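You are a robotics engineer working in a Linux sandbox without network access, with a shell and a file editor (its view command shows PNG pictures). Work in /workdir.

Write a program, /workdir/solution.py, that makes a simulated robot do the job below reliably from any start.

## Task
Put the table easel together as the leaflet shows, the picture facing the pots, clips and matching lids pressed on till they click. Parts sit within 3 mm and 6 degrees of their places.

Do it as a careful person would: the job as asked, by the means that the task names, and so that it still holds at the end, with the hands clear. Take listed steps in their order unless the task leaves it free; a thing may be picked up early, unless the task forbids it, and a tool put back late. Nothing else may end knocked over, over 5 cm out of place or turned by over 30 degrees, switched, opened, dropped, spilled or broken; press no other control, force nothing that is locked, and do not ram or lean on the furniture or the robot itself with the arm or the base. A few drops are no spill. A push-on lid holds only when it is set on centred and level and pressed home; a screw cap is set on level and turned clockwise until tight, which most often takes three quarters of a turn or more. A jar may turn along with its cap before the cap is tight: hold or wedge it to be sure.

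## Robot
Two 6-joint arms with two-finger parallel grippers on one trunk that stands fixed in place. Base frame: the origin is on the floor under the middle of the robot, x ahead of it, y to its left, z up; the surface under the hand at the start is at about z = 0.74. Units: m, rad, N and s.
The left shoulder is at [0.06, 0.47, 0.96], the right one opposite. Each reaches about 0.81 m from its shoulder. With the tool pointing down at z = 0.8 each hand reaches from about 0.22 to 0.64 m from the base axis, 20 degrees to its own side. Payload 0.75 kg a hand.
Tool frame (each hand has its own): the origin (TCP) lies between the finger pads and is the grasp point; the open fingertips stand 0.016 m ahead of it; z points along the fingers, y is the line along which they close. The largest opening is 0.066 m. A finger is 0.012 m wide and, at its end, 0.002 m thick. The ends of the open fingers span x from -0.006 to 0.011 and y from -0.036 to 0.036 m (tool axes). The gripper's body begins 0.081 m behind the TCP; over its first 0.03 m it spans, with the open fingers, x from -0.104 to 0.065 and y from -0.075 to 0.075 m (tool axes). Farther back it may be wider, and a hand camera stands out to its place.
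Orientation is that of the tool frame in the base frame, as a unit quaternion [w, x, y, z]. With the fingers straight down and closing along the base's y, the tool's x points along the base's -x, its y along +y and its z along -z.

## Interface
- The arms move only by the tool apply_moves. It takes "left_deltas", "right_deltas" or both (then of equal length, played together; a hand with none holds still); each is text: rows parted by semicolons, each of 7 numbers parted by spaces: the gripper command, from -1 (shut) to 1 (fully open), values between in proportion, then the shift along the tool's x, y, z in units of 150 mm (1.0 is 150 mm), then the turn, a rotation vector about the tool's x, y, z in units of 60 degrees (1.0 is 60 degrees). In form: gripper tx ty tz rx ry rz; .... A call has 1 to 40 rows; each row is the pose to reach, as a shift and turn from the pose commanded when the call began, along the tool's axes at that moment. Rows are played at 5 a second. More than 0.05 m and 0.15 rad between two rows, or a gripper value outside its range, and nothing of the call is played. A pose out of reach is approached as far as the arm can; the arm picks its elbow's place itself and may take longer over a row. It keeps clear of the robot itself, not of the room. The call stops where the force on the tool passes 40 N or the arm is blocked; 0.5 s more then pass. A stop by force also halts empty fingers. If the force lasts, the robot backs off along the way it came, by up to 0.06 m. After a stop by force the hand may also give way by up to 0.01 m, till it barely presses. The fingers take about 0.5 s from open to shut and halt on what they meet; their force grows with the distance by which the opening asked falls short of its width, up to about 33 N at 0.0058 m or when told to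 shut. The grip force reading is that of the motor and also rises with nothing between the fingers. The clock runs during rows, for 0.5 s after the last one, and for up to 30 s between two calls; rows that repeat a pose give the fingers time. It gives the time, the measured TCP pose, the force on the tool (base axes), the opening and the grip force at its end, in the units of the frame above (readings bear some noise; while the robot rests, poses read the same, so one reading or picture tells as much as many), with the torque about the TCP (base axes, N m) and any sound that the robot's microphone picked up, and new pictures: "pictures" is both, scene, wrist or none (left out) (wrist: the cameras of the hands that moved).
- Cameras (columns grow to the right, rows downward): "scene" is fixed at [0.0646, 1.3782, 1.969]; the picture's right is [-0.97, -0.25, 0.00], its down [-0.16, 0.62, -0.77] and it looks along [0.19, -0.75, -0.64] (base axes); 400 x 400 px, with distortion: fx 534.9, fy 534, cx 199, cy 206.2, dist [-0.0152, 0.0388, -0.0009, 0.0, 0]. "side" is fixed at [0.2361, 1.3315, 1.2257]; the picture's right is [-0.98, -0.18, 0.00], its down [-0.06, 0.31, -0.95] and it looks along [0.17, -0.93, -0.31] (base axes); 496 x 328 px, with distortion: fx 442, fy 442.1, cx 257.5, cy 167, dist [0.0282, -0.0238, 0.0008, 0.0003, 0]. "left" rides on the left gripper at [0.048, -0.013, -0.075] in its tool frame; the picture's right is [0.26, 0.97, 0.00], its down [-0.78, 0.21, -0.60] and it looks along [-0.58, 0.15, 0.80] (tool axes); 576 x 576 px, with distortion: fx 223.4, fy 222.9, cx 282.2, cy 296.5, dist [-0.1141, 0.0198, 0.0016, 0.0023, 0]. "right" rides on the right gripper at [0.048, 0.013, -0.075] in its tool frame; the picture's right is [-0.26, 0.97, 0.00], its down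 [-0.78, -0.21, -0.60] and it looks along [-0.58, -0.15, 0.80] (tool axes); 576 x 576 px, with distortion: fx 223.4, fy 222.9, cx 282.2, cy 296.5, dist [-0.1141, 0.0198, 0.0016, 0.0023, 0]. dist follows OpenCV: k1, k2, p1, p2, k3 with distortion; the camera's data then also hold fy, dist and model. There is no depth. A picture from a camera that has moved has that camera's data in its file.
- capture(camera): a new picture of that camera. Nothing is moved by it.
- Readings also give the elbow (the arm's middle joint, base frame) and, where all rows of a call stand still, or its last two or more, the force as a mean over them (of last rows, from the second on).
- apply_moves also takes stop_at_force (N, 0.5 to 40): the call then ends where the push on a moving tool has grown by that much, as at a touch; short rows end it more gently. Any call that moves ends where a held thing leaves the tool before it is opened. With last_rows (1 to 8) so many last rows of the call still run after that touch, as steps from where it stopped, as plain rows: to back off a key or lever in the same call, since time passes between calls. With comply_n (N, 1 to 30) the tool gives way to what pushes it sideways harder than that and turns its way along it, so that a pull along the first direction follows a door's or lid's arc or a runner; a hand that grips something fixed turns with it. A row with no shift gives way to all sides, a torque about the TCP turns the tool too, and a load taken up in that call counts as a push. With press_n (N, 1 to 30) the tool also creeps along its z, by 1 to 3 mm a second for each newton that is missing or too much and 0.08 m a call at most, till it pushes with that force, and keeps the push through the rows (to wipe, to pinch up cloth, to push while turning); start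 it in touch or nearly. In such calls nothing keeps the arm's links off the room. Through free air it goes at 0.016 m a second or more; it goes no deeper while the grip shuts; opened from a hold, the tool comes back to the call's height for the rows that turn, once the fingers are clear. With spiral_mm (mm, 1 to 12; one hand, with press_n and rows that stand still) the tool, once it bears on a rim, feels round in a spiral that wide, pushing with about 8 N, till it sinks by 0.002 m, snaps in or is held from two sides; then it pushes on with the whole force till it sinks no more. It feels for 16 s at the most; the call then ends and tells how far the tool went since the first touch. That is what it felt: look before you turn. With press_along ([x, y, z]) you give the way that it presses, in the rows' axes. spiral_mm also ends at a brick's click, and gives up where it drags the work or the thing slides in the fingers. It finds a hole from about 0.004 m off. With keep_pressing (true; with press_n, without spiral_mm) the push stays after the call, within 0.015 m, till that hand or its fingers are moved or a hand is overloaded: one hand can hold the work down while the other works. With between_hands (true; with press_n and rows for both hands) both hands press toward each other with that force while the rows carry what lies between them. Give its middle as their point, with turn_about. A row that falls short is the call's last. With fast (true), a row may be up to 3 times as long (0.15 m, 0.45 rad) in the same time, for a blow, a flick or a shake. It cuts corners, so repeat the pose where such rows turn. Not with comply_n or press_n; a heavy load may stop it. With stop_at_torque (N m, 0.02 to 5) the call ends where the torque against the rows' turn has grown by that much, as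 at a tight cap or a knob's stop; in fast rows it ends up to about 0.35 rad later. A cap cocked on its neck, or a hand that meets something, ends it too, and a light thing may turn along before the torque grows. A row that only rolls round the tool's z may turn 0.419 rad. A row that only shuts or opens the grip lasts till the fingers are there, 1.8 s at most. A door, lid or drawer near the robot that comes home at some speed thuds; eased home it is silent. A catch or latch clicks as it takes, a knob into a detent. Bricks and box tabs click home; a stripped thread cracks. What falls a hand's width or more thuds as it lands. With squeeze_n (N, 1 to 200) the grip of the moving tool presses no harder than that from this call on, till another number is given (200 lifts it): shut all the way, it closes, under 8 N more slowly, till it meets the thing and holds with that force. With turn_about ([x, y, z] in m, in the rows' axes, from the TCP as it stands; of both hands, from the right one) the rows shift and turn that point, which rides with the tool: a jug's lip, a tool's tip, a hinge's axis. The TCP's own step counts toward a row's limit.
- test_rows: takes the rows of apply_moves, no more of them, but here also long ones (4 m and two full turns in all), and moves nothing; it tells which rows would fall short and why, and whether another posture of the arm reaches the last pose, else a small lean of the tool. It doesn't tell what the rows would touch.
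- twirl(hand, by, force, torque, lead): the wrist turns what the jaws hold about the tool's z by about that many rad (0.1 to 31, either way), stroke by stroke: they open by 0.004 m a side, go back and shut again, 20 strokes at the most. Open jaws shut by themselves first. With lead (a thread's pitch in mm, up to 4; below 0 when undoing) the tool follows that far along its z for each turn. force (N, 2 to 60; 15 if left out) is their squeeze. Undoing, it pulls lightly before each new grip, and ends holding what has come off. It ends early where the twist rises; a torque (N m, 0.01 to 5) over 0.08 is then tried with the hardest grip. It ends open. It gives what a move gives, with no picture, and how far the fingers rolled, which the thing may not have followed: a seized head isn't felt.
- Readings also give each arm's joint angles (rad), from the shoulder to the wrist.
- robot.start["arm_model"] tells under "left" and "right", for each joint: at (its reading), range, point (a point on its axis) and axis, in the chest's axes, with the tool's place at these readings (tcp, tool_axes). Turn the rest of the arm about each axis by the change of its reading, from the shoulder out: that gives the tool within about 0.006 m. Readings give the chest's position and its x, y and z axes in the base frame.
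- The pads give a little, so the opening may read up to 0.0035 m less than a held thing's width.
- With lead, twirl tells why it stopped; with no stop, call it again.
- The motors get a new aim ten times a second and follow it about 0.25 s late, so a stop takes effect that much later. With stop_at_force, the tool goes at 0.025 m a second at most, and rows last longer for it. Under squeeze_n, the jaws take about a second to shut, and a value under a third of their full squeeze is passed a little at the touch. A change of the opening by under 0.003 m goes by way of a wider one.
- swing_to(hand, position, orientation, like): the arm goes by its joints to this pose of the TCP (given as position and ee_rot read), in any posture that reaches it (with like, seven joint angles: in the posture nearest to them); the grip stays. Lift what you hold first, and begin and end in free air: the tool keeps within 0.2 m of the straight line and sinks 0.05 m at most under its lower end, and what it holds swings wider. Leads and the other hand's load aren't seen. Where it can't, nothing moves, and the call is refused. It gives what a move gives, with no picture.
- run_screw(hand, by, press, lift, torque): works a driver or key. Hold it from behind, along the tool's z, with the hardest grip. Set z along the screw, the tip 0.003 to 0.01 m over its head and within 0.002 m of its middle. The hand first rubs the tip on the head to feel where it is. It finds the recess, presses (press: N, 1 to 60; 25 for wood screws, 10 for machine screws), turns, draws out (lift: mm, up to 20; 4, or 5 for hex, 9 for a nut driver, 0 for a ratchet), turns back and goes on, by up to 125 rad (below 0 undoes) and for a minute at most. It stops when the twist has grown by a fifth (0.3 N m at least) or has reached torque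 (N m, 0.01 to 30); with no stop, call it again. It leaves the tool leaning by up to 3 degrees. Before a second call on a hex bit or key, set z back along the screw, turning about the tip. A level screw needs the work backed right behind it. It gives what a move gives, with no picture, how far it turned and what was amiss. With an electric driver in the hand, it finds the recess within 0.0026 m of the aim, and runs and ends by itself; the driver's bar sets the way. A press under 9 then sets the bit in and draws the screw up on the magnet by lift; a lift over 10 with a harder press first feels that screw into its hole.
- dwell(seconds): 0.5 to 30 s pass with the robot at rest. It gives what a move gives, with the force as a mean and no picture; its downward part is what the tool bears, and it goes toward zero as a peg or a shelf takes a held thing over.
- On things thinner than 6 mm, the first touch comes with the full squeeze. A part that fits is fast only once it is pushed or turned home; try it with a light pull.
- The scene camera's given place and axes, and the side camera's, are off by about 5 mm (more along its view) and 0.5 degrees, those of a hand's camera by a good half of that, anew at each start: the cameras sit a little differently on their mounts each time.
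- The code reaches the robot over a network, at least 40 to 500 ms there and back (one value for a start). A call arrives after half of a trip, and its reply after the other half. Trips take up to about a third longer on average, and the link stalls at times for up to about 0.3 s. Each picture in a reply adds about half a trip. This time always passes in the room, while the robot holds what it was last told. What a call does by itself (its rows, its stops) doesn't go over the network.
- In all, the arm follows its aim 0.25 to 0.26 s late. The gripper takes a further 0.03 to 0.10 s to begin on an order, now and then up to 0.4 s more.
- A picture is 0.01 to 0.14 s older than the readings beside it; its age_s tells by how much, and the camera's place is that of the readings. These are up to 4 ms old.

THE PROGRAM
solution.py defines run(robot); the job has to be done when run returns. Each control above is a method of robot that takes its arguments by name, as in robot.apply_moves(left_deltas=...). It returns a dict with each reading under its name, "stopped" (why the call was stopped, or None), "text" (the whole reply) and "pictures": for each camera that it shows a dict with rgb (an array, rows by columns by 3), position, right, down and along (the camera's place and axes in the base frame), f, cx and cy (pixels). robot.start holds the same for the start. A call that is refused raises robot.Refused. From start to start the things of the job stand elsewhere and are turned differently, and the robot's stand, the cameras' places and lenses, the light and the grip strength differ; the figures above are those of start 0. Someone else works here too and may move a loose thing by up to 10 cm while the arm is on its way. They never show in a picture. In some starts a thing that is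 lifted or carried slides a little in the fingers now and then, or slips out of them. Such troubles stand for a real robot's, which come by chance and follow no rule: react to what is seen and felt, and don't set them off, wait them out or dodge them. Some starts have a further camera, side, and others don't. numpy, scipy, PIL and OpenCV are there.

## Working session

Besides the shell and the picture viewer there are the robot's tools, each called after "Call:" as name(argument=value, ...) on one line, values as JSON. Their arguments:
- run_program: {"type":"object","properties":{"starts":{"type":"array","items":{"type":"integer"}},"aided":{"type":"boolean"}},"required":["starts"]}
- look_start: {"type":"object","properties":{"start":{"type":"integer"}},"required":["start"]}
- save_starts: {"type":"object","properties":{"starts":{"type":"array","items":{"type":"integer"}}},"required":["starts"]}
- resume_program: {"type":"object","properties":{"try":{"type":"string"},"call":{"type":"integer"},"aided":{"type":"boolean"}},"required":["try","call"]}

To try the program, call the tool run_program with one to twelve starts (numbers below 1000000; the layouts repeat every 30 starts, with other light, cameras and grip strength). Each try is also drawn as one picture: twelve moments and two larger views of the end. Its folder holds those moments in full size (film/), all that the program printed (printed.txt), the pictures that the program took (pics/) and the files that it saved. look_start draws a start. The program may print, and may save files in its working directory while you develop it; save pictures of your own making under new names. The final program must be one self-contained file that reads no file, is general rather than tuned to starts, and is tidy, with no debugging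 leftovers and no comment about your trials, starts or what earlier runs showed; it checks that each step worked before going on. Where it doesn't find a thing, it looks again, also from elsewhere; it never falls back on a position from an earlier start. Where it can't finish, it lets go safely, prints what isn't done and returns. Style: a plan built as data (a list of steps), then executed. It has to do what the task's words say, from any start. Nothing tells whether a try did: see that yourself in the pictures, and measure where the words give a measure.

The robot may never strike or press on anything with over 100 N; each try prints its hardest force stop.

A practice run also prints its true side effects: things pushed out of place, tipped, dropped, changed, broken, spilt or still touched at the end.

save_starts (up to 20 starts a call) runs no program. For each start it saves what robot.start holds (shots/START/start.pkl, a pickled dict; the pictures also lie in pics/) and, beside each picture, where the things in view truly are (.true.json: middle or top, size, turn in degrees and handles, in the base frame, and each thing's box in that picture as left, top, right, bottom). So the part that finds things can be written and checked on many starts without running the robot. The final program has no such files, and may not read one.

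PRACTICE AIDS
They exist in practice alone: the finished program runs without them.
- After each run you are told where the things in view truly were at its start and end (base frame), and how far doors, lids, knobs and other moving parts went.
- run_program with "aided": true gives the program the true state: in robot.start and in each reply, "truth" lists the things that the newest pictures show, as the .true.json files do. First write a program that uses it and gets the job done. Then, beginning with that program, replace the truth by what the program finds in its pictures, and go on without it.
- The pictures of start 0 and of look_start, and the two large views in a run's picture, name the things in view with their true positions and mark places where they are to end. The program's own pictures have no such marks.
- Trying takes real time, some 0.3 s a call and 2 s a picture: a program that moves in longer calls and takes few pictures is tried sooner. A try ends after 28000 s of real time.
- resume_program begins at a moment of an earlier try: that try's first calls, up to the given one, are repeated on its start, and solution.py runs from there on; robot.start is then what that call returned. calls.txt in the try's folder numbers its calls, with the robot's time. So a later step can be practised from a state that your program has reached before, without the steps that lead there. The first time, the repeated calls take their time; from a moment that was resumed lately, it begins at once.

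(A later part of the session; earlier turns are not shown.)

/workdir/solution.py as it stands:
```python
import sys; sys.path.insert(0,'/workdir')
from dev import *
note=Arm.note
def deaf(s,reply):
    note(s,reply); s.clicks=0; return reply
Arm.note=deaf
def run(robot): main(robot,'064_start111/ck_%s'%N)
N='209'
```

```bash
cd /workdir && ls runs/066_start111 | head -30 && grep -n -i -E "push|look|snap|clip|lid" runs/066_start111/log.txt | cut -c1-220 | head -120
```

```text
calls.txt
ck_212_trouble.pkl
ck_232_hover.pkl
ck_254_left_clip.pkl
ck_281_hover.pkl
ck_302_right_clip.pkl
ck_313_hover.pkl
ck_327_yellow_pot.pkl
ck_339_hover.pkl
ck_353_red_pot.pkl
ck_365_hover.pkl
ck_379_brown_pot.pkl
ck_391_hover.pkl
ck_411_yellow_lid.pkl
ck_422_hover.pkl
ck_442_red_lid.pkl
ck_453_hover.pkl
ck_473_brown_lid.pkl
cmp_234.pkl
cmp_240.pkl
cmp_247.pkl
cmp_254.pkl
cmp_283.pkl
cmp_289.pkl
cmp_296.pkl
cmp_302.pkl
cmp_315.pkl
cmp_321.pkl
cmp_327.pkl
cmp_341.pkl
1:left clip
2:  leg clip [0.4  0.41 0.74] left [ 0.  0. 20.] lean 0 variant 0 [0.46 0.12 0.91] True None
3:  #211 confirm clip False [  0.0   0.0   0.0 |  0.0   0.0   0.0]
4:the clip is not in its place
6:left clip
7:  leg clip [0.46 0.46 0.74] left [ 0.  0. 20.] lean 0 variant 0 [0.46 0.12 0.91] True None
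8:  #223 confirm clip True [ -0.9   0.5  -1.4 | -0.5   0.5   0.0]
9:  #225 confirm clip True [  0.3   0.2  -0.1 |  0.1  -0.5   0.1]
11:    look   [[0.8, -0.9, 37.3], [0.8, -0.7, 37.4]] [-0.2 -0.3  0.4] [-19.2  12.5  -5.9] [0.9  0.83 0.78]
16:    look   [[0.1, -0.1, 11.0], [0.0, 0.2, 10.8]] [-0.3  0.4  0.6] [-0.4  1.5  4.6] [0.92 0.82 0.8 ]
17:   #241 apply_moves stopped: None ['heard: snap']
19:    push5  [[0.2, -0.9, 0.3], [0.2, -1.0, 0.3]] [-0.1 -0.1 -0. ] [-8.7  8.5  4.2] []
20:    push10 [[0.2, -1.1, -0.2], [0.2, -1.0, -0.1]] [-0.3 -0.3  0.1] [15.2 -8.  17.3] []
21:    push15 [[-0.4, -1.5, -0.5], [-0.5, -1.4, -0.4]] [-0.3 -0.2  0.1] [ 7.2 -1.8 18. ] []
22:    push20 [[-0.9, -1.5, -1.0], [-0.9, -1.4, -0.9]] [-0.4 -0.3  0.2] [18.1 -6.6 27.8] []
23:    look   [[0.4, -1.1, -1.6], [0.4, -1.1, -1.6]] [-0.7 -0.   0. ] [18.1 -6.6 27.8] [0.9  0.79 0.77]
28:right clip
29:  leg clip [0.35 0.19 0.74] left [ 0.  0. 20.] lean 15 variant 0 [0.34 0.2  0.74] False None
30:  #257 confirm clip True [  0.3   1.0  -0.5 |  0.6  -0.4   0.7]
31:  #259 confirm clip True [  0.2  -0.1   0.1 | -0.1   0.1  -0.0]
33:  #270 confirm clip True [  2.4  -3.0  -0.7 | -0.3  -0.0   0.1]
34:  leg clip [0.34 0.19 0.74] left [ 0.  0. 20.] lean 30 variant 1 [0.56 0.06 0.91] True None
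35:  #272 confirm clip True [  1.3   1.8   0.4 |  0.8  -0.4  -0.1]
36:  #274 confirm clip True [  0.2  -0.1  -0.3 | -0.3   0.2  -0.2]
38:    look   [[-0.1, -3.0, 35.5], [-0.1, -2.7, 35.4]] [0.4 0.1 0.6] [-18.7  12.3  -3.7] [0.9  0.83 0.86]
43:    look   [[-0.2, 0.0, 10.6], [-0.2, -0.0, 10.9]] [-0.3 -0.5 -0.1] [-0.5  1.6  2.8] [0.9  0.82 0.82]
44:   #290 apply_moves stopped: None ['heard: snap']
46:    push5  [[-0.0, 0.8, -0.7], [-0.0, 0.8, -0.8]] [0.1 0.2 0.1] [-5.4  4.2  3.1] []
47:    push10 [[0.3, 1.0, -1.0], [0.3, 1.2, -1.1]] [0.1 0.1 0.2] [ 8.3 -1.8 12.9] []
48:    push15 [[0.7, 1.2, -1.0], [0.7, 1.4, -0.9]] [ 0.2 -0.1  0.3] [13.3 -5.4 18. ] []
49:    push20 [[1.2, 1.4, -1.5], [1.2, 1.6, -1.4]] [ 0.2 -0.3  0.3] [ 8.1 -0.9 20.4] []
50:    look   [[0.6, 0.6, -0.6], [0.6, 0.9, -0.8]] [0.3 0.3 0.4] [ 8.1 -0.9 20.4] [0.9  0.79 0.81]
59:    look   [[0.4, 0.8, 28.2]] [-0.6  0.1 -0.1] [-16.  -19.1   0.5] [0.88 0.65]
64:    look   [[0.7, -0.7, 2.4]] [ 0.2 -0.5 -0.2] [-12.4 -17.4   3.4] [0.86 0.65]
73:    look   [[-3.0, 1.1, 28.2]] [0.6 0.2 0.5] [-15.1  19.9   2.1] [0.87 0.73]
78:    look   [[-0.4, 0.2, -0.1]] [-0.6 -0.9  0.7] [-17.6  21.    2.5] [0.85 0.7 ]
87:    look   [[-2.6, -1.0, 29.2]] [-0.3 -0.  -0.2] [-17.1 -17.1   1.1] [0.9  0.77]
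92:    look   [[-0.9, -0.0, -0.4]] [ 0.1 -0.6  1. ] [-19.9 -20.2   5. ] [0.9  0.68]
96:yellow lid
97:  leg yellow lid [ 0.54 -0.32  0.74] right [0. 0. 9.] lean 20 variant 13 [0.39 0.05 0.78] True None
98:  #381 confirm yellow lid True [  1.0  -0.0   0.6 |  0.1   0.0   0.0]
99:  #383 confirm yellow lid True [ -0.1  -0.1   0.3 | -0.1   0.5   0.0]
101:    look   [[-3.1, -0.2, 23.5]] [-0.4 -0.8  0.3] [-12.9 -20.1   0.8] [0.92 0.72 0.77]
105:   #397 apply_moves stopped: None ['heard: snap']
107:    look   [[0.5, -0.5, 1.0]] [ 0.6  1.9 -0.3] [14.1 19.6 -3.4] [0.92 0.73 0.71]
109:    push5  [[0.7, 0.1, -0.3]] [ 0.1  0.1 -0.2] [ 3.1  4.2 11.1] []
110:    push10 [[0.6, 0.1, -0.4]] [-0.1  0.1 -0.2] [ -8.1 -12.5  12.4] []
111:    push15 [[0.9, 0.0, -0.4]] [-0.1 -0.  -0. ] [-5.3 -9.9 17.7] []
112:    push20 [[1.2, -0.1, -0.5]] [-0.  -0.  -0.2] [ 5.4  7.4 23.2] []
113:    look   [[0.6, -0.9, 0.0]] [ 1.2 -0.2 -0.3] [ 5.4  7.4 23.2] [0.92 0.   0.7 ]
116:red lid
117:  leg red lid [ 0.37 -0.16  0.74] right [0. 0. 9.] lean 20 variant 16 [0.45 0.01 0.78] True None
118:  #413 confirm red lid True [  1.3   0.6  -0.7 |  0.1   0.1   0.0]
119:  #415 confirm red lid True [ -0.1   0.1   0.0 |  0.2   0.0  -0.0]
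121:    look   [[1.2, -0.0, 23.4]] [-0.1 -0.2 -0. ] [-13.  -20.1   0.7] [0.9  0.7  0.78]
125:   #428 apply_moves stopped: None ['heard: snap']
127:    look   [[-0.2, 0.5, 0.9]] [-0.6 -0.2  0.3] [13.3 18.7 -1.8] [0.9  0.44 0.65]
129:    push5  [[-1.4, 0.1, 0.5]] [-0.2  0.3 -0.1] [-0.6 -1.6 13. ] []
130:    push10 [[-1.4, 0.2, 0.1]] [-0.   0.4 -0.3] [ 3.5  2.8 16.8] []
131:    push15 [[-1.1, 0.3, -0.2]] [-0.2  0.3 -0.2] [ 4.8  8.6 22. ] []
132:    push20 [[-0.5, 0.6, -2.8]] [ 0.1  0.3 -0.3] [15.  21.1 23.2] []
133:    look   [[-1.1, 0.3, -0.4]] [-0.1  2.8 -0.3] [15.  21.1 23.2] [0.9  0.53 0.63]
136:brown lid
137:  leg brown lid [ 0.47 -0.16  0.74] right [0. 0. 8.] lean 25 variant 14 [ 0.52 -0.03  0.78] True None
138:  #444 confirm brown lid True [  1.7   0.1   0.0 |  0.0  -0.2   0.0]
139:  #446 confirm brown lid True [  0.3  -0.2   0.2 |  0.0   0.1  -0.0]
141:    look   [[0.1, -4.0, 21.1]] [-0.3 -0.4 -0. ] [-15.  -15.1   1.9] [0.89 0.66 0.77]
145:   #459 apply_moves stopped: None ['heard: snap']
147:    look   [[-0.6, -0.3, 1.1]] [-0.3 -0.3 -0.2] [18.3 17.4 -1.7] [0.89 0.58 0.63]
149:    push5  [[-0.4, -0.2, 0.5]] [ 0.   0.1 -0.3] [ 0.4 -1.6 12.9] []
150:    push10 [[-0.3, -0.1, 0.4]] [-0.1  0.1 -0.2] [-6.6 -6.3 14.8] []
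151:    push15 [[-0.2, 0.2, -0.0]] [-0.   0.3 -0.5] [12.8 11.5 21.8] []
152:    push20 [[0.5, 0.1, -0.3]] [-0.1  0.1 -0.3] [14.4 13.7 26. ] []
153:    look   [[-0.1, -0.2, 0.1]] [-0.7  1.9 -0.3] [14.4 13.7 26. ] [0.89 0.55 0.68]
157:  push right 0.022780416992678985 0.8516507396391491
158:  pushed [-1.0300177   3.13992648  0.76679897]
166:      left clip 0.85 [ 2.5  1.2 -0.4]
167:      right clip 0.77 [ 2.4  1.  -0.4]
168:      yellow lid 0.67 [-0.3  0.8  0.2]
169:      red lid 0.69 [ 0.7  0.3 -0.3]
170:      brown lid 0.73 [ 0.6  1.  -0.2]
```

```bash
cd /workdir && grep -n "def snapped" -B3 -A30 sol_066.py && grep -n "snapped()" -B25 -A15 sol_066.py | head -200
```

```text
1992-                return self.snapped() if step.clicks else self.height() < 0.45 * step.depth
1993-            self.look()
1994-
1995:    def snapped(self):
1996-        """Whether a part that has been pressed has clicked or, as a click can go unheard, is seen to be all the way on."""
1997-        if self.arm.clicks:
1998-            return True
1999-        self.look()
2000-        return (abs(self.miss()) < [0.004, 0.004, 0.0028]).all()
2001-
2002-    def leave(self):
2003-        """Eases off and leaves the part centred."""
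2004-        job, arm, step = self.job, self.arm, self.step
2005-        self.give[0, 3] *= step.kind.round
2006-        for _ in range(3):
2007-            self.press([self.tool(self.miss()[:, 2].mean())], [0])
2008-            if step.kind not in (PICTURE, CLIP) or abs(self.miss()[0, 0]) < MM:
2009-                break
2010-        job.release(arm, job.base)
2011-        step.part, self.part.relative = self.part, step.place @ inv(nudge(step.entry, step.righted(0))) @ self.part.relative
2012-
2013-    def run(self):
2014-        job, arm, step = self.job, self.arm, self.step
2015-        job.carry(arm, self.tool(step.depth + HOVER) @ self.part.relative)
2016-        self.watch()
2017-        arm.clicks = 0
2018-        for _ in range(4):
2019-            if self.enter() and self.seat():
2020-                return self.leave()
2021-            job.lift(arm, self.target[:3, 2] * (step.depth + HOVER - self.height()))
2022-            self.turn = self.turn @ spin(Z, np.pi)
2023-        step.failed_holds.append((arm, arm.grip))
2024-        raise Trouble(f'the {step.name} does not go in')
2025-
1967-        self.look()
1968-        self.give = self.step.give()
1969-        arm.line(self.tool(depth + 0.014, *self.rows[0][1:3]), 0.008)
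1970-        arm.drift = np.zeros(6)
1971-        for height in (0.0095, 0.005):
1972-            arm.close_in(self.tool(depth + height, *self.rows[0][1:3]))
1973-        self.press([self.tool(depth + height * MM, slide, tilt) for height, slide, tilt, _ in self.rows], [row[3] for row in self.rows])
1974-        if self.step.clicks and arm.clicks:
1975-            return True
1976-        self.look()
1977-        return self.height() < depth - 0.0025
1978-
1979-    def seat(self):
1980-        """Lowers the part the rest of the way and presses, ever harder, until it is home. False if it does not get there.
1981-
1982-        A part that is well in is left to sink the rest by its own weight, since pulling it out might lift what bears it."""
1983-        arm, step = self.arm, self.step
1984-        for last in (step.clicks, True):
1985-            heights = np.linspace(self.height(), 0, int(max(self.height(), 0) / 0.003) + 2)
1986-            self.press([self.tool(height) for height in heights], np.linspace(0, 2, len(heights)))
1987-            for force in range(5, step.force + 1, 5):
1988-                if arm.clicks if step.clicks else self.height() < 0.001:
1989-                    break
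1990-                self.press([self.tool(0)] * 3, [force - 2, force, force])
1991-            if last or self.height() < 0.0035:
1992:                return self.snapped() if step.clicks else self.height() < 0.45 * step.depth
1993-            self.look()
1994-
1995-    def snapped(self):
1996-        """Whether a part that has been pressed has clicked or, as a click can go unheard, is seen to be all the way on."""
1997-        if self.arm.clicks:
1998-            return True
1999-        self.look()
2000-        return (abs(self.miss()) < [0.004, 0.004, 0.0028]).all()
2001-
2002-    def leave(self):
2003-        """Eases off and leaves the part centred."""
2004-        job, arm, step = self.job, self.arm, self.step
2005-        self.give[0, 3] *= step.kind.round
2006-        for _ in range(3):
2007-            self.press([self.tool(self.miss()[:, 2].mean())], [0])
```

```bash
cd /workdir && cp sol_066.py solution.py && python3 -c "import ast;ast.parse(open('solution.py').read())" && grep -n -E "^import|^from|open\(|pickle" solution.py
```

```text
7:import copy
8:import itertools
9:from dataclasses import dataclass
11:import cv2
12:import numpy as np
13:from scipy.ndimage import gaussian_filter1d, map_coordinates
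14:from scipy.sparse import csr_matrix
15:from scipy.sparse.csgraph import dijkstra
16:from scipy.spatial import cKDTree
17:from scipy.spatial.distance import cdist
18:from scipy.spatial.transform import Rotation
```

Call:
run_program(starts=[112,113,114,115,116,117,118,119,120,121,122,123])

```text
start 112: the program ran to its end; ended at 808 s after 542 calls; force stops 0; side effects: none; picture: runs/067_start112/film.png
truly, at the start (base frame, m): easel base middle [0.485, 0.096, 0.75], turned 22.0 degrees; green easel side middle [0.466, -0.118, 0.833], turned -79.0 degrees; green easel side middle [0.48, -0.186, 0.833], turned -79.0 degrees; orange cross rail middle [0.552, 0.393, 0.771], turned -118.0 degrees; orange cross rail middle [0.365, 0.423, 0.757], turned 92.0 degrees; picture board middle [0.598, 0.369, 0.828], turned -118.0 degrees; yellow paint pot middle [0.333, -0.311, 0.762], turned -54.0 degrees; red paint pot middle [0.277, 0.155, 0.762], turned 14.0 degrees; brown paint pot middle [0.647, -0.113, 0.762], turned -152.0 degrees; black picture clip middle [0.261, 0.264, 0.755], turned -35.0 degrees; black picture clip middle [0.32, 0.395, 0.755], turned -73.0 degrees; yellow pot lid middle [0.419, -0.329, 0.746], turned -5.0 degrees; red pot lid middle [0.286, -0.187, 0.746], turned 105.0 degrees; brown pot lid middle [0.282, 0.049, 0.746], turned -94.0 degrees; slotted rest middle [0.552, 0.393, 0.753], turned -118.0 degrees; slotted block middle [0.484, -0.15, 0.755], turned -79.0 degrees
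truly, at the end (base frame, m): easel base middle [0.445, 0.096, 0.75], turned -36.0 degrees; green easel side middle [0.39, 0.173, 0.823], turned -36.0 degrees; green easel side middle [0.535, 0.067, 0.823], turned -36.0 degrees; orange cross rail middle [0.437, 0.085, 0.779], turned -36.0 degrees; orange cross rail middle [0.48, 0.144, 0.895], turned -36.0 degrees; picture board middle [0.456, 0.112, 0.856], turned -36.0 degrees; yellow paint pot middle [0.345, 0.087, 0.768], turned -160.0 degrees; red paint pot middle [0.405, 0.041, 0.768], turned 41.0 degrees; brown paint pot middle [0.466, -0.002, 0.768], turned -138.0 degrees; black picture clip middle [0.514, 0.091, 0.922], turned -36.0 degrees; black picture clip middle [0.418, 0.162, 0.922], turned 144.0 degrees; yellow pot lid middle [0.345, 0.087, 0.789], turned 93.0 degrees; red pot lid middle [0.405, 0.041, 0.789], turned 109.0 degrees; brown pot lid middle [0.466, -0.002, 0.789], turned 5.0 degrees; slotted rest middle [0.549, 0.395, 0.753], turned -118.0 degrees
the right side does not go in
the right side does not go in
The easel is put together.

start 113: the program ran to its end; ended at 823 s after 487 calls; force stops 0; side effects: none; picture: runs/067_start113/film.png
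truly, at the start (base frame, m): easel base middle [0.422, 0.1, 0.75], turned 173.0 degrees; green easel side middle [0.49, -0.222, 0.833], turned -90.0 degrees; green easel side middle [0.489, -0.292, 0.833], turned -90.0 degrees; orange cross rail middle [0.262, 0.453, 0.757], turned -110.0 degrees; orange cross rail middle [0.622, 0.297, 0.757], turned 91.0 degrees; picture board middle [0.487, 0.378, 0.828], turned -66.0 degrees; yellow paint pot middle [0.699, -0.215, 0.762], turned -51.0 degrees; red paint pot middle [0.608, 0.049, 0.762], turned -5.0 degrees; brown paint pot middle [0.319, -0.076, 0.762], turned 94.0 degrees; black picture clip middle [0.311, 0.298, 0.755], turned 67.0 degrees; black picture clip middle [0.261, 0.282, 0.755], turned 5.0 degrees; yellow pot lid middle [0.593, -0.078, 0.746], turned -105.0 degrees; red pot lid middle [0.446, -0.113, 0.746], turned -114.0 degrees; brown pot lid middle [0.279, -0.422, 0.746], turned 9.0 degrees; slotted rest middle [0.439, 0.357, 0.753], turned -66.0 degrees; slotted block middle [0.5, -0.257, 0.755], turned -90.0 degrees
truly, at the end (base frame, m): easel base middle [0.382, 0.057, 0.75], turned -51.0 degrees; green easel side middle [0.348, 0.145, 0.823], turned -50.0 degrees; green easel side middle [0.462, 0.006, 0.823], turned -51.0 degrees; orange cross rail middle [0.429, 0.095, 0.895], turned -51.0 degrees; orange cross rail middle [0.372, 0.049, 0.779], turned 129.0 degrees; picture board middle [0.397, 0.07, 0.856], turned -51.0 degrees; yellow paint pot middle [0.283, 0.073, 0.768], turned 5.0 degrees; red paint pot middle [0.33, 0.014, 0.768], turned 79.0 degrees; brown paint pot middle [0.377, -0.044, 0.768], turned 28.0 degrees; black picture clip middle [0.449, 0.034, 0.922],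 turned -50.0 degrees; black picture clip middle [0.373, 0.127, 0.922], turned -50.0 degrees; yellow pot lid middle [0.283, 0.073, 0.789], turned -86.0 degrees; red pot lid middle [0.33, 0.014, 0.789], turned -29.0 degrees; brown pot lid middle [0.377, -0.044, 0.789], turned -144.0 degrees; slotted rest middle [0.439, 0.357, 0.753], turned -66.0 degrees; slotted block middle [0.5, -0.257, 0.755], turned -90.0 degrees
the yellow lid is not in its place
the brown lid does not go in
The easel is put together.

start 114: the program ran to its end; ended at 757 s after 463 calls; force stops 0; side effects: none; picture: runs/067_start114/film.png
truly, at the start (base frame, m): easel base middle [0.467, -0.054, 0.75], turned -169.0 degrees; green easel side middle [0.444, -0.306, 0.833], turned -88.0 degrees; green easel side middle [0.446, -0.376, 0.833], turned -88.0 degrees; orange cross rail middle [0.319, 0.221, 0.757], turned 91.0 degrees; orange cross rail middle [0.355, 0.28, 0.757], turned -84.0 degrees; picture board middle [0.524, 0.21, 0.828], turned -89.0 degrees; yellow paint pot middle [0.7, -0.295, 0.762], turned -102.0 degrees; red paint pot middle [0.329, -0.416, 0.762], turned -88.0 degrees; brown paint pot middle [0.578, -0.34, 0.762], turned 169.0 degrees; black picture clip middle [0.367, 0.133, 0.755], turned 79.0 degrees; black picture clip middle [0.26, 0.204, 0.755], turned -132.0 degrees; yellow pot lid middle [0.274, -0.223, 0.746], turned -149.0 degrees; red pot lid middle [0.269, -0.131, 0.746], turned 40.0 degrees; brown pot lid middle [0.283, -0.31, 0.746], turned 153.0 degrees; slotted block middle [0.456, -0.341, 0.755], turned -88.0 degrees; slotted rest middle [0.473, 0.209, 0.753], turned -89.0 degrees
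truly, at the end (base frame, m): easel base middle [0.406, -0.084, 0.75], turned -91.0 degrees; green easel side middle [0.436, 0.006, 0.823], turned -91.0 degrees; green easel side middle [0.434, -0.174, 0.823], turned -91.0 degrees; orange cross rail middle [0.465, -0.084, 0.895], turned -91.0 degrees; orange cross rail middle [0.392, -0.083, 0.779], turned 89.0 degrees; picture board middle [0.425, -0.083, 0.856], turned -91.0 degrees; yellow paint pot middle [0.34, -0.007, 0.768], turned -78.0 degrees; red paint pot middle [0.339, -0.082, 0.768], turned -13.0 degrees; brown paint pot middle [0.338, -0.157, 0.768], turned -102.0 degrees; black picture clip middle [0.442, -0.144, 0.922], turned 89.0 degrees; black picture clip middle [0.443, -0.024, 0.922], turned -91.0 degrees; yellow pot lid middle [0.34, -0.007, 0.789], turned -164.0 degrees; red pot lid middle [0.339, -0.082, 0.789], turned 99.0 degrees; brown pot lid middle [0.338, -0.157, 0.789], turned -148.0 degrees; slotted block middle [0.456, -0.341, 0.755], turned -88.0 degrees; slotted rest middle [0.472, 0.209, 0.753], turned -89.0 degrees
the right arm was held up: stopped in row 1 (left hand): the held thing left the tool; the commanded pose is now the measured one
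the rail has slipped out
the clip is not in its place
The easel is put together.

start 115: the program ran to its end; ended at 813 s after 466 calls; force stops 0; side effects: none; picture: runs/067_start115/film.png
truly, at the start (base frame, m): easel base middle [0.461, 0.061, 0.75], turned -83.0 degrees; green easel side middle [0.543, -0.238, 0.833], turned -102.0 degrees; green easel side middle [0.528, -0.306, 0.833], turned -102.0 degrees; orange cross rail middle [0.52, 0.356, 0.771], turned -100.0 degrees; orange cross rail middle [0.239, 0.116, 0.757], turned 78.0 degrees; picture board middle [0.572, 0.347, 0.828], turned -100.0 degrees; yellow paint pot middle [0.323, -0.42, 0.762], turned 144.0 degrees; red paint pot middle [0.296, -0.264, 0.762], turned 153.0 degrees; brown paint pot middle [0.27, -0.048, 0.762], turned -158.0 degrees; black picture clip middle [0.309, 0.185, 0.755], turned -34.0 degrees; black picture clip middle [0.429, 0.24, 0.755], turned -172.0 degrees; yellow pot lid middle [0.369, -0.297, 0.746], turned 14.0 degrees; red pot lid middle [0.432, -0.398, 0.746], turned -9.0 degrees; brown pot lid middle [0.326, -0.13, 0.746], turned 136.0 degrees; slotted block middle [0.546, -0.274, 0.755], turned -102.0 degrees; slotted rest middle [0.52, 0.356, 0.753], turned -100.0 degrees
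truly, at the end (base frame, m): easel base middle [0.42, 0.038, 0.75], turned -55.0 degrees; green easel side middle [0.393, 0.129, 0.823], turned -56.0 degrees; green easel side middle [0.495, -0.019, 0.823], turned -55.0 degrees; orange cross rail middle [0.409, 0.031, 0.779], turned -55.0 degrees; orange cross rail middle [0.469, 0.072, 0.895], turned -55.0 degrees; picture board middle [0.437, 0.048, 0.856], turned -55.0 degrees; yellow paint pot middle [0.323, 0.063, 0.768], turned -179.0 degrees; red paint pot middle [0.365, 0.0, 0.768], turned -127.0 degrees; brown paint pot middle [0.408, -0.061, 0.768], turned 138.0 degrees; black picture clip middle [0.485, 0.009, 0.922], turned 125.0 degrees; black picture clip middle [0.417, 0.108, 0.922], turned -55.0 degrees; yellow pot lid middle [0.323, 0.063, 0.789], turned 57.0 degrees; red pot lid middle [0.365, 0.0, 0.789], turned 115.0 degrees; brown pot lid middle [0.408, -0.061, 0.789], turned -144.0 degrees; slotted rest middle [0.52, 0.356, 0.753], turned -100.0 degrees; slotted block middle [0.547, -0.273, 0.755], turned -102.0 degrees
the yellow lid is not in its place
The easel is put together.

start 116: the program ran to its end; ended at 757 s after 411 calls; force stops 0; side effects: none; picture: runs/067_start116/film.png
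truly, at the start (base frame, m): easel base middle [0.426, -0.085, 0.75], turned -93.0 degrees; green easel side middle [0.524, -0.361, 0.833], turned -83.0 degrees; green easel side middle [0.532, -0.43, 0.833], turned -83.0 degrees; orange cross rail middle [0.502, 0.232, 0.771], turned -92.0 degrees; orange cross rail middle [0.399, 0.321, 0.744], turned -94.0 degrees; picture board middle [0.554, 0.23, 0.828], turned -92.0 degrees; yellow paint pot middle [0.274, -0.185, 0.762], turned 92.0 degrees; red paint pot middle [0.338, -0.262, 0.762], turned 91.0 degrees; brown paint pot middle [0.599, -0.247, 0.762], turned 98.0 degrees; black picture clip middle [0.294, 0.088, 0.755], turned 92.0 degrees; black picture clip middle [0.347, 0.187, 0.755], turned 119.0 degrees; yellow pot lid middle [0.366, -0.464, 0.746], turned 28.0 degrees; red pot lid middle [0.356, -0.367, 0.746], turned -6.0 degrees; brown pot lid middle [0.444, -0.549, 0.746], turned 23.0 degrees; slotted block middle [0.539, -0.394, 0.755], turned -83.0 degrees; slotted rest middle [0.502, 0.232, 0.753], turned -92.0 degrees
truly, at the end (base frame, m): easel base middle [0.388, -0.069, 0.75], turned -74.0 degrees; green easel side middle [0.392, 0.026, 0.823], turned -74.0 degrees; green easel side middle [0.441, -0.148, 0.823], turned -75.0 degrees; orange cross rail middle [0.446, -0.053, 0.895], turned -74.0 degrees; orange cross rail middle [0.376, -0.072, 0.779], turned 106.0 degrees; picture board middle [0.407, -0.064, 0.856], turned -74.0 degrees; yellow paint pot middle [0.303, -0.014, 0.768], turned 95.0 degrees; red paint pot middle [0.323, -0.087, 0.768], turned 154.0 degrees; brown paint pot middle [0.345, -0.159, 0.768], turned 50.0 degrees; black picture clip middle [0.407, -0.001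, 0.922], turned 105.0 degrees; black picture clip middle [0.44, -0.117, 0.922], turned -74.0 degrees; yellow pot lid middle [0.303, -0.014, 0.789], turned 89.0 degrees; red pot lid middle [0.323, -0.087, 0.789], turned 84.0 degrees; brown pot lid middle [0.345, -0.159, 0.789], turned 143.0 degrees; slotted block middle [0.539, -0.395, 0.755], turned -83.0 degrees; slotted rest middle [0.504, 0.232, 0.753], turned -93.0 degrees
The easel is put together.

start 117: the program ran to its end; ended at 754 s after 447 calls; force stops 0; side effects: none; picture: runs/067_start117/film.png
truly, at the start (base frame, m): easel base middle [0.502, -0.017, 0.75], turned 170.0 degrees; green easel side middle [0.434, -0.312, 0.833], turned -121.0 degrees; green easel side middle [0.397, -0.372, 0.833], turned -121.0 degrees; orange cross rail middle [0.5, 0.244, 0.771], turned -97.0 degrees; orange cross rail middle [0.323, 0.016, 0.757], turned -96.0 degrees; picture board middle [0.551, 0.238, 0.828], turned -97.0 degrees; yellow paint pot middle [0.271, -0.319, 0.762], turned 13.0 degrees; red paint pot middle [0.637, -0.21, 0.762], turned 99.0 degrees; brown paint pot middle [0.356, -0.19, 0.762], turned 103.0 degrees; black picture clip middle [0.282, 0.246, 0.755], turned 62.0 degrees; black picture clip middle [0.317, 0.339, 0.755], turned -48.0 degrees; yellow pot lid middle [0.268, -0.391, 0.746], turned -107.0 degrees; red pot lid middle [0.259, 0.042, 0.746], turned 92.0 degrees; brown pot lid middle [0.458, -0.193, 0.746], turned -126.0 degrees; slotted rest middle [0.5, 0.244, 0.753], turned -97.0 degrees; slotted block middle [0.425, -0.348, 0.755], turned -121.0 degrees
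truly, at the end (base frame, m): easel base middle [0.335, -0.013, 0.75], turned 103.0 degrees; green easel side middle [0.327, -0.107, 0.823], turned 103.0 degrees; green easel side middle [0.286, 0.068, 0.823], turned 103.0 degrees; orange cross rail middle [0.348, -0.011, 0.779], turned -77.0 degrees; orange cross rail middle [0.277, -0.026, 0.895], turned -77.0 degrees; picture board middle [0.316, -0.019, 0.856], turned 103.0 degrees; yellow paint pot middle [0.418, -0.07, 0.768], turned 33.0 degrees; red paint pot middle [0.401, 0.002, 0.768], turned -175.0 degrees; brown paint pot middle [0.383, 0.076, 0.768], turned 24.0 degrees; black picture clip middle [0.313, -0.081, 0.922], turned 103.0 degrees; black picture clip middle [0.286, 0.036, 0.922], turned -77.0 degrees; yellow pot lid middle [0.418, -0.07, 0.789], turned -64.0 degrees; red pot lid middle [0.401, 0.002, 0.789], turned 1.0 degrees; brown pot lid middle [0.383, 0.076, 0.789], turned -37.0 degrees; slotted block middle [0.425, -0.347, 0.755], turned -121.0 degrees; slotted rest middle [0.498, 0.244, 0.753], turned -97.0 degrees
The easel is put together.

start 118: the program ran to its end; ended at 624 s after 402 calls; force stops 0; side effects: none; picture: runs/067_start118/film.png
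truly, at the start (base frame, m): easel base middle [0.411, -0.05, 0.75], turned -97.0 degrees; green easel side middle [0.427, -0.26, 0.833], turned -81.0 degrees; green easel side middle [0.438, -0.329, 0.833], turned -81.0 degrees; orange cross rail middle [0.309, 0.326, 0.764], turned -5.0 degrees; orange cross rail middle [0.545, 0.36, 0.757], turned 102.0 degrees; picture board middle [0.49, 0.308, 0.828], turned -92.0 degrees; yellow paint pot middle [0.247, -0.381, 0.762], turned -55.0 degrees; red paint pot middle [0.222, -0.1, 0.762], turned -165.0 degrees; brown paint pot middle [0.212, -0.263, 0.762], turned -119.0 degrees; black picture clip middle [0.322, 0.179, 0.755], turned -65.0 degrees; black picture clip middle [0.573, 0.167, 0.755], turned -145.0 degrees; yellow pot lid middle [0.231, 0.052, 0.746], turned -41.0 degrees; red pot lid middle [0.225, -0.183, 0.746], turned -66.0 degrees; brown pot lid middle [0.313, -0.42, 0.746], turned 95.0 degrees; slotted block middle [0.443, -0.292, 0.755], turned -81.0 degrees; slotted rest middle [0.438, 0.31, 0.753], turned -92.0 degrees
truly, at the end (base frame, m): easel base middle [0.411, 0.025, 0.75], turned -59.0 degrees; green easel side middle [0.39, 0.117, 0.823], turned -59.0 degrees; green easel side middle [0.483, -0.037, 0.823], turned -59.0 degrees; orange cross rail middle [0.462, 0.055, 0.895], turned 121.0 degrees; orange cross rail middle [0.4, 0.017, 0.779], turned -59.0 degrees; picture board middle [0.427, 0.035, 0.856], turned -59.0 degrees; yellow paint pot middle [0.314, 0.054, 0.768], turned 39.0 degrees; red paint pot middle [0.353, -0.009, 0.768], turned -62.0 degrees; brown paint pot middle [0.393, -0.074, 0.768], turned 22.0 degrees; black picture clip middle [0.412, 0.095, 0.922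], turned -59.0 degrees; black picture clip middle [0.473, -0.007, 0.922], turned 121.0 degrees; yellow pot lid middle [0.314, 0.054, 0.789], turned -129.0 degrees; red pot lid middle [0.353, -0.009, 0.789], turned 41.0 degrees; brown pot lid middle [0.393, -0.074, 0.789], turned -160.0 degrees; slotted rest middle [0.438, 0.31, 0.753], turned -92.0 degrees; slotted block middle [0.443, -0.292, 0.755], turned -81.0 degrees
The easel is put together.

start 119: the program ran to its end; ended at 699 s after 454 calls; force stops 0; side effects: none; picture: runs/067_start119/film.png
truly, at the start (base frame, m): easel base middle [0.519, -0.136, 0.75], turned 1.0 degrees; green easel side middle [0.5, -0.301, 0.833], turned -93.0 degrees; green easel side middle [0.497, -0.371, 0.833], turned -93.0 degrees; orange cross rail middle [0.263, 0.158, 0.757], turned 96.0 degrees; orange cross rail middle [0.271, -0.077, 0.757], turned 88.0 degrees; picture board middle [0.443, 0.206, 0.828], turned -100.0 degrees; yellow paint pot middle [0.629, -0.396, 0.762], turned -145.0 degrees; red paint pot middle [0.296, -0.234, 0.762], turned 178.0 degrees; brown paint pot middle [0.352, -0.457, 0.762], turned -169.0 degrees; black picture clip middle [0.342, 0.379, 0.755], turned -36.0 degrees; black picture clip middle [0.364, 0.039, 0.755], turned 49.0 degrees; yellow pot lid middle [0.574, -0.512, 0.746], turned 1.0 degrees; red pot lid middle [0.458, -0.586, 0.746], turned 136.0 degrees; brown pot lid middle [0.349, -0.353, 0.746], turned 145.0 degrees; slotted block middle [0.51, -0.336, 0.755], turned -93.0 degrees; slotted rest middle [0.392, 0.215, 0.753], turned -100.0 degrees
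truly, at the end (base frame, m): easel base middle [0.441, -0.041, 0.75], turned -10.0 degrees; green easel side middle [0.357, 0.004, 0.823], turned -10.0 degrees; green easel side middle [0.535, -0.029, 0.823], turned -10.0 degrees; orange cross rail middle [0.452, 0.018, 0.895], turned -10.0 degrees; orange cross rail middle [0.438, -0.055, 0.779], turned -10.0 degrees; picture board middle [0.446, -0.023, 0.856], turned -10.0 degrees; yellow paint pot middle [0.356, -0.094, 0.768], turned -111.0 degrees; red paint pot middle [0.43, -0.108, 0.768], turned 125.0 degrees; brown paint pot middle [0.503, -0.12, 0.768], turned -136.0 degrees; black picture clip middle [0.508, -0.016, 0.922], turned 170.0 degrees; black picture clip middle [0.39, 0.005, 0.922], turned -11.0 degrees; yellow pot lid middle [0.356, -0.094, 0.789], turned 6.0 degrees; red pot lid middle [0.43, -0.108, 0.789], turned 141.0 degrees; brown pot lid middle [0.503, -0.12, 0.789], turned 166.0 degrees; slotted block middle [0.509, -0.336, 0.755], turned -93.0 degrees; slotted rest middle [0.392, 0.216, 0.753], turned -101.0 degrees
the top rail is not quite in its place
The easel is put together.

start 120: the program ran to its end; ended at 805 s after 543 calls; force stops 16, the hardest at 40 N; side effects: none; picture: runs/067_start120/film.png
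truly, at the start (base frame, m): easel base middle [0.438, 0.041, 0.75], turned -92.0 degrees; green easel side middle [0.505, -0.204, 0.833], turned -89.0 degrees; green easel side middle [0.506, -0.274, 0.833], turned -89.0 degrees; orange cross rail middle [0.29, 0.259, 0.757], turned -85.0 degrees; orange cross rail middle [0.551, 0.375, 0.757], turned 119.0 degrees; picture board middle [0.511, 0.344, 0.828], turned -73.0 degrees; yellow paint pot middle [0.671, -0.292, 0.762], turned 22.0 degrees; red paint pot middle [0.412, -0.136, 0.762], turned 108.0 degrees; brown paint pot middle [0.389, -0.249, 0.762], turned -18.0 degrees; black picture clip middle [0.615, 0.216, 0.755], turned -111.0 degrees; black picture clip middle [0.372, 0.461, 0.755], turned -168.0 degrees; yellow pot lid middle [0.221, 0.157, 0.746], turned -146.0 degrees; red pot lid middle [0.267, 0.013, 0.746], turned 0.0 degrees; brown pot lid middle [0.28, -0.119, 0.746], turned -168.0 degrees; slotted rest middle [0.461, 0.329, 0.753], turned -73.0 degrees; slotted block middle [0.517, -0.239, 0.755], turned -89.0 degrees
truly, at the end (base frame, m): easel base middle [0.448, 0.034, 0.75], turned -52.0 degrees; green easel side middle [0.416, 0.123, 0.823], turned -52.0 degrees; green easel side middle [0.527, -0.019, 0.823], turned -52.0 degrees; orange cross rail middle [0.495, 0.071, 0.895], turned 128.0 degrees; orange cross rail middle [0.438, 0.025, 0.779], turned 128.0 degrees; picture board middle [0.464, 0.044, 0.856], turned -52.0 degrees; yellow paint pot middle [0.349, 0.051, 0.768], turned 71.0 degrees; red paint pot middle [0.395, -0.006, 0.768], turned 162.0 degrees; brown paint pot middle [0.442, -0.067, 0.768], turned -53.0 degrees; black picture clip middle [0.515,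 0.007, 0.922], turned -53.0 degrees; black picture clip middle [0.442, 0.102, 0.922], turned -52.0 degrees; yellow pot lid middle [0.349, 0.051, 0.789], turned 161.0 degrees; red pot lid middle [0.395, -0.006, 0.789], turned 10.0 degrees; brown pot lid middle [0.442, -0.067, 0.789], turned 124.0 degrees; slotted rest middle [0.461, 0.329, 0.753], turned -73.0 degrees; slotted block middle [0.516, -0.239, 0.755], turned -89.0 degrees
the base is not in its place
the red lid does not go in
the red lid does not go in
The easel is put together.

start 121: the program ran to its end; ended at 899 s after 431 calls; force stops 0; side effects: none; picture: runs/067_start121/film.png
truly, at the start (base frame, m): easel base middle [0.511, 0.129, 0.75], turned -7.0 degrees; green easel side middle [0.676, -0.102, 0.833], turned -83.0 degrees; green easel side middle [0.685, -0.172, 0.833], turned -83.0 degrees; orange cross rail middle [0.52, 0.433, 0.771], turned -90.0 degrees; orange cross rail middle [0.468, 0.433, 0.771], turned -90.0 degrees; picture board middle [0.572, 0.433, 0.828], turned -90.0 degrees; yellow paint pot middle [0.426, -0.071, 0.762], turned 140.0 degrees; red paint pot middle [0.538, -0.035, 0.762], turned -142.0 degrees; brown paint pot middle [0.389, -0.205, 0.762], turned -90.0 degrees; black picture clip middle [0.652, 0.279, 0.755], turned 6.0 degrees; black picture clip middle [0.34, 0.345, 0.755], turned -109.0 degrees; yellow pot lid middle [0.355, -0.033, 0.746], turned 86.0 degrees; red pot lid middle [0.456, -0.211, 0.746], turned 125.0 degrees; brown pot lid middle [0.496, -0.326, 0.746], turned -82.0 degrees; slotted rest middle [0.52, 0.433, 0.753], turned -90.0 degrees; slotted block middle [0.692, -0.136, 0.755], turned -83.0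 degrees
truly, at the end (base frame, m): easel base middle [0.472, 0.07, 0.75], turned -34.0 degrees; green easel side middle [0.564, 0.043, 0.823], turned -34.0 degrees; green easel side middle [0.414, 0.144, 0.823], turned -34.0 degrees; orange cross rail middle [0.465, 0.058, 0.779], turned -34.0 degrees; orange cross rail middle [0.506, 0.119, 0.895], turned 146.0 degrees; picture board middle [0.481, 0.083, 0.855], turned -34.0 degrees; yellow paint pot middle [0.371, 0.056, 0.768], turned -161.0 degrees; red paint pot middle [0.598, -0.069, 0.76], turned -93.0 degrees; brown paint pot middle [0.389, -0.205, 0.762], turned -90.0 degrees; black picture clip middle [0.543, 0.067, 0.92], turned -34.0 degrees; black picture clip middle [0.443, 0.134, 0.92], turned 146.0 degrees; yellow pot lid middle [0.355, -0.033, 0.746], turned 86.0 degrees; red pot lid middle [0.456, -0.211, 0.746], turned 125.0 degrees; brown pot lid middle [0.496, -0.326, 0.746], turned -82.0 degrees; slotted rest middle [0.52, 0.433, 0.753], turned -91.0 degrees
the red pot has slipped out
the left side does not go in
no hand can bring the red pot there
the red pot is not in its place
no hand can bring the red pot there
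no hand can bring the red pot there
no hand can bring the red pot there
no hand can bring the red pot there
no hand can bring the red pot there
no hand can bring the red pot there
no hand can bring the red pot there
Not done: red pot, brown pot, yellow lid, red lid, brown lid, the last check

start 122: the program ran to its end; ended at 1858 s after 784 calls; force stops 0; side effects: none; picture: runs/067_start122/film.png
truly, at the start (base frame, m): easel base middle [0.604, -0.042, 0.75], turned -101.0 degrees; green easel side middle [0.572, -0.274, 0.833], turned -72.0 degrees; green easel side middle [0.594, -0.341, 0.833], turned -72.0 degrees; orange cross rail middle [0.547, 0.151, 0.744], turned 19.0 degrees; orange cross rail middle [0.473, 0.341, 0.757], turned 93.0 degrees; picture board middle [0.67, 0.291, 0.828], turned -77.0 degrees; yellow paint pot middle [0.465, -0.394, 0.762], turned 88.0 degrees; red paint pot middle [0.455, -0.257, 0.762], turned -170.0 degrees; brown paint pot middle [0.713, -0.283, 0.762], turned 2.0 degrees; black picture clip middle [0.378, 0.038, 0.755], turned 141.0 degrees; black picture clip middle [0.365, 0.154, 0.755], turned 84.0 degrees; yellow pot lid middle [0.427, -0.096, 0.746], turned -104.0 degrees; red pot lid middle [0.403, -0.451, 0.746], turned 77.0 degrees; brown pot lid middle [0.388, -0.343, 0.746], turned 55.0 degrees; slotted block middle [0.593, -0.304, 0.755], turned -72.0 degrees; slotted rest middle [0.619, 0.279, 0.753], turned -77.0 degrees
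truly, at the end (base frame, m): easel base middle [0.424, -0.087, 0.75], turned -81.0 degrees; green easel side middle [0.467, -0.171, 0.823], turned -81.0 degrees; green easel side middle [0.438, 0.007, 0.823], turned -81.0 degrees; orange cross rail middle [0.411, -0.088, 0.779], turned 99.0 degrees; orange cross rail middle [0.483, -0.077, 0.895], turned 99.0 degrees; picture board middle [0.44, -0.084, 0.855], turned -81.0 degrees; yellow paint pot middle [0.345, -0.023, 0.768], turned 142.0 degrees; red paint pot middle [0.357, -0.096, 0.768], turned -117.0 degrees; brown paint pot middle [0.369, -0.17, 0.768], turned -50.0 degrees; black picture clip middle [0.47, -0.14, 0.92], turned 99.0 degrees; black picture clip middle [0.451, -0.021, 0.92], turned 99.0 degrees; yellow pot lid middle [0.377, -0.054, 0.766], turned -173.0 degrees; red pot lid middle [0.403, -0.451, 0.746], turned 77.0 degrees; brown pot lid middle [0.388, -0.343, 0.746], turned 55.0 degrees; slotted block middle [0.593, -0.305, 0.755], turned -72.0 degrees
the yellow lid is not in its place
the right arm was held up: stopped in row 21 (right hand): the held thing left the tool; the commanded pose is now the measured one
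the yellow lid has slipped out
the yellow lid is nowhere to be seen
the yellow lid is nowhere to be seen
the yellow lid is nowhere to be seen
the yellow lid is nowhere to be seen
the yellow lid is nowhere to be seen
the yellow lid is nowhere to be seen
the yellow lid is nowhere to be seen
the yellow lid is nowhere to be seen
Not done: yellow lid, red lid, brown lid, the last check

start 123: the program ran to its end; ended at 778 s after 451 calls; force stops 0; side effects: none; picture: runs/067_start123/film.png
truly, at the start (base frame, m): easel base middle [0.548, -0.072, 0.75], turned 169.0 degrees; green easel side middle [0.443, -0.395, 0.833], turned -80.0 degrees; green easel side middle [0.456, -0.464, 0.833], turned -80.0 degrees; orange cross rail middle [0.334, 0.307, 0.757], turned 78.0 degrees; orange cross rail middle [0.432, 0.231, 0.771], turned -112.0 degrees; picture board middle [0.529, 0.193, 0.828], turned -112.0 degrees; yellow paint pot middle [0.308, -0.35, 0.762], turned 30.0 degrees; red paint pot middle [0.526, -0.268, 0.762], turned -172.0 degrees; brown paint pot middle [0.389, -0.289, 0.762], turned -54.0 degrees; black picture clip middle [0.321, 0.053, 0.755], turned 118.0 degrees; black picture clip middle [0.346, 0.123, 0.755], turned 115.0 degrees; yellow pot lid middle [0.6, -0.305, 0.746], turned 49.0 degrees; red pot lid middle [0.342, -0.215, 0.746], turned 88.0 degrees; brown pot lid middle [0.357, -0.131, 0.746], turned 70.0 degrees; slotted block middle [0.46, -0.427, 0.755], turned -80.0 degrees; slotted rest middle [0.481, 0.212, 0.753], turned -112.0 degrees
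truly, at the end (base frame, m): easel base middle [0.395, -0.114, 0.75], turned -82.0 degrees; green easel side middle [0.437, -0.198, 0.823], turned -81.0 degrees; green easel side middle [0.411, -0.02, 0.823], turned -81.0 degrees; orange cross rail middle [0.382, -0.116, 0.779], turned -82.0 degrees; orange cross rail middle [0.454, -0.105, 0.895], turned -82.0 degrees; picture board middle [0.413, -0.109, 0.856], turned -82.0 degrees; yellow paint pot middle [0.317, -0.048, 0.768], turned 154.0 degrees; red paint pot middle [0.328, -0.122, 0.768], turned -72.0 degrees; brown paint pot middle [0.339, -0.197, 0.768], turned 43.0 degrees; black picture clip middle [0.44, -0.166, 0.922], turned 99.0 degrees; black picture clip middle [0.422, -0.048, 0.922], turned 99.0 degrees; yellow pot lid middle [0.317, -0.048, 0.789], turned 84.0 degrees; red pot lid middle [0.328, -0.122, 0.789], turned 170.0 degrees; brown pot lid middle [0.339, -0.197, 0.789], turned 152.0 degrees; slotted block middle [0.46, -0.427, 0.755], turned -80.0 degrees; slotted rest middle [0.482, 0.212, 0.753], turned -112.0 degrees
The easel is put together.
```

```bash
cd /workdir; ls runs/067_start121 runs/067_start121/film; ls runs/067_start121/pics | tail -5; ls runs/067_start122/pics | wc -l; grep -n -i "stop" runs/067_start120/calls.txt | head -30 | cut -c1-250
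```

```text
runs/067_start121:
calls.txt
film
film.png
pics
printed.txt
solution.py

runs/067_start121/film:
00_0s.png
01_27s.png
02_85s.png
03_117s.png
04_158s.png
05_202s.png
06_265s.png
07_333s.png
08_422s.png
09_538s.png
10_719s.png
11_899s.png
470_right.png
472_right.json
472_right.png
474_right.json
474_right.png
594
```

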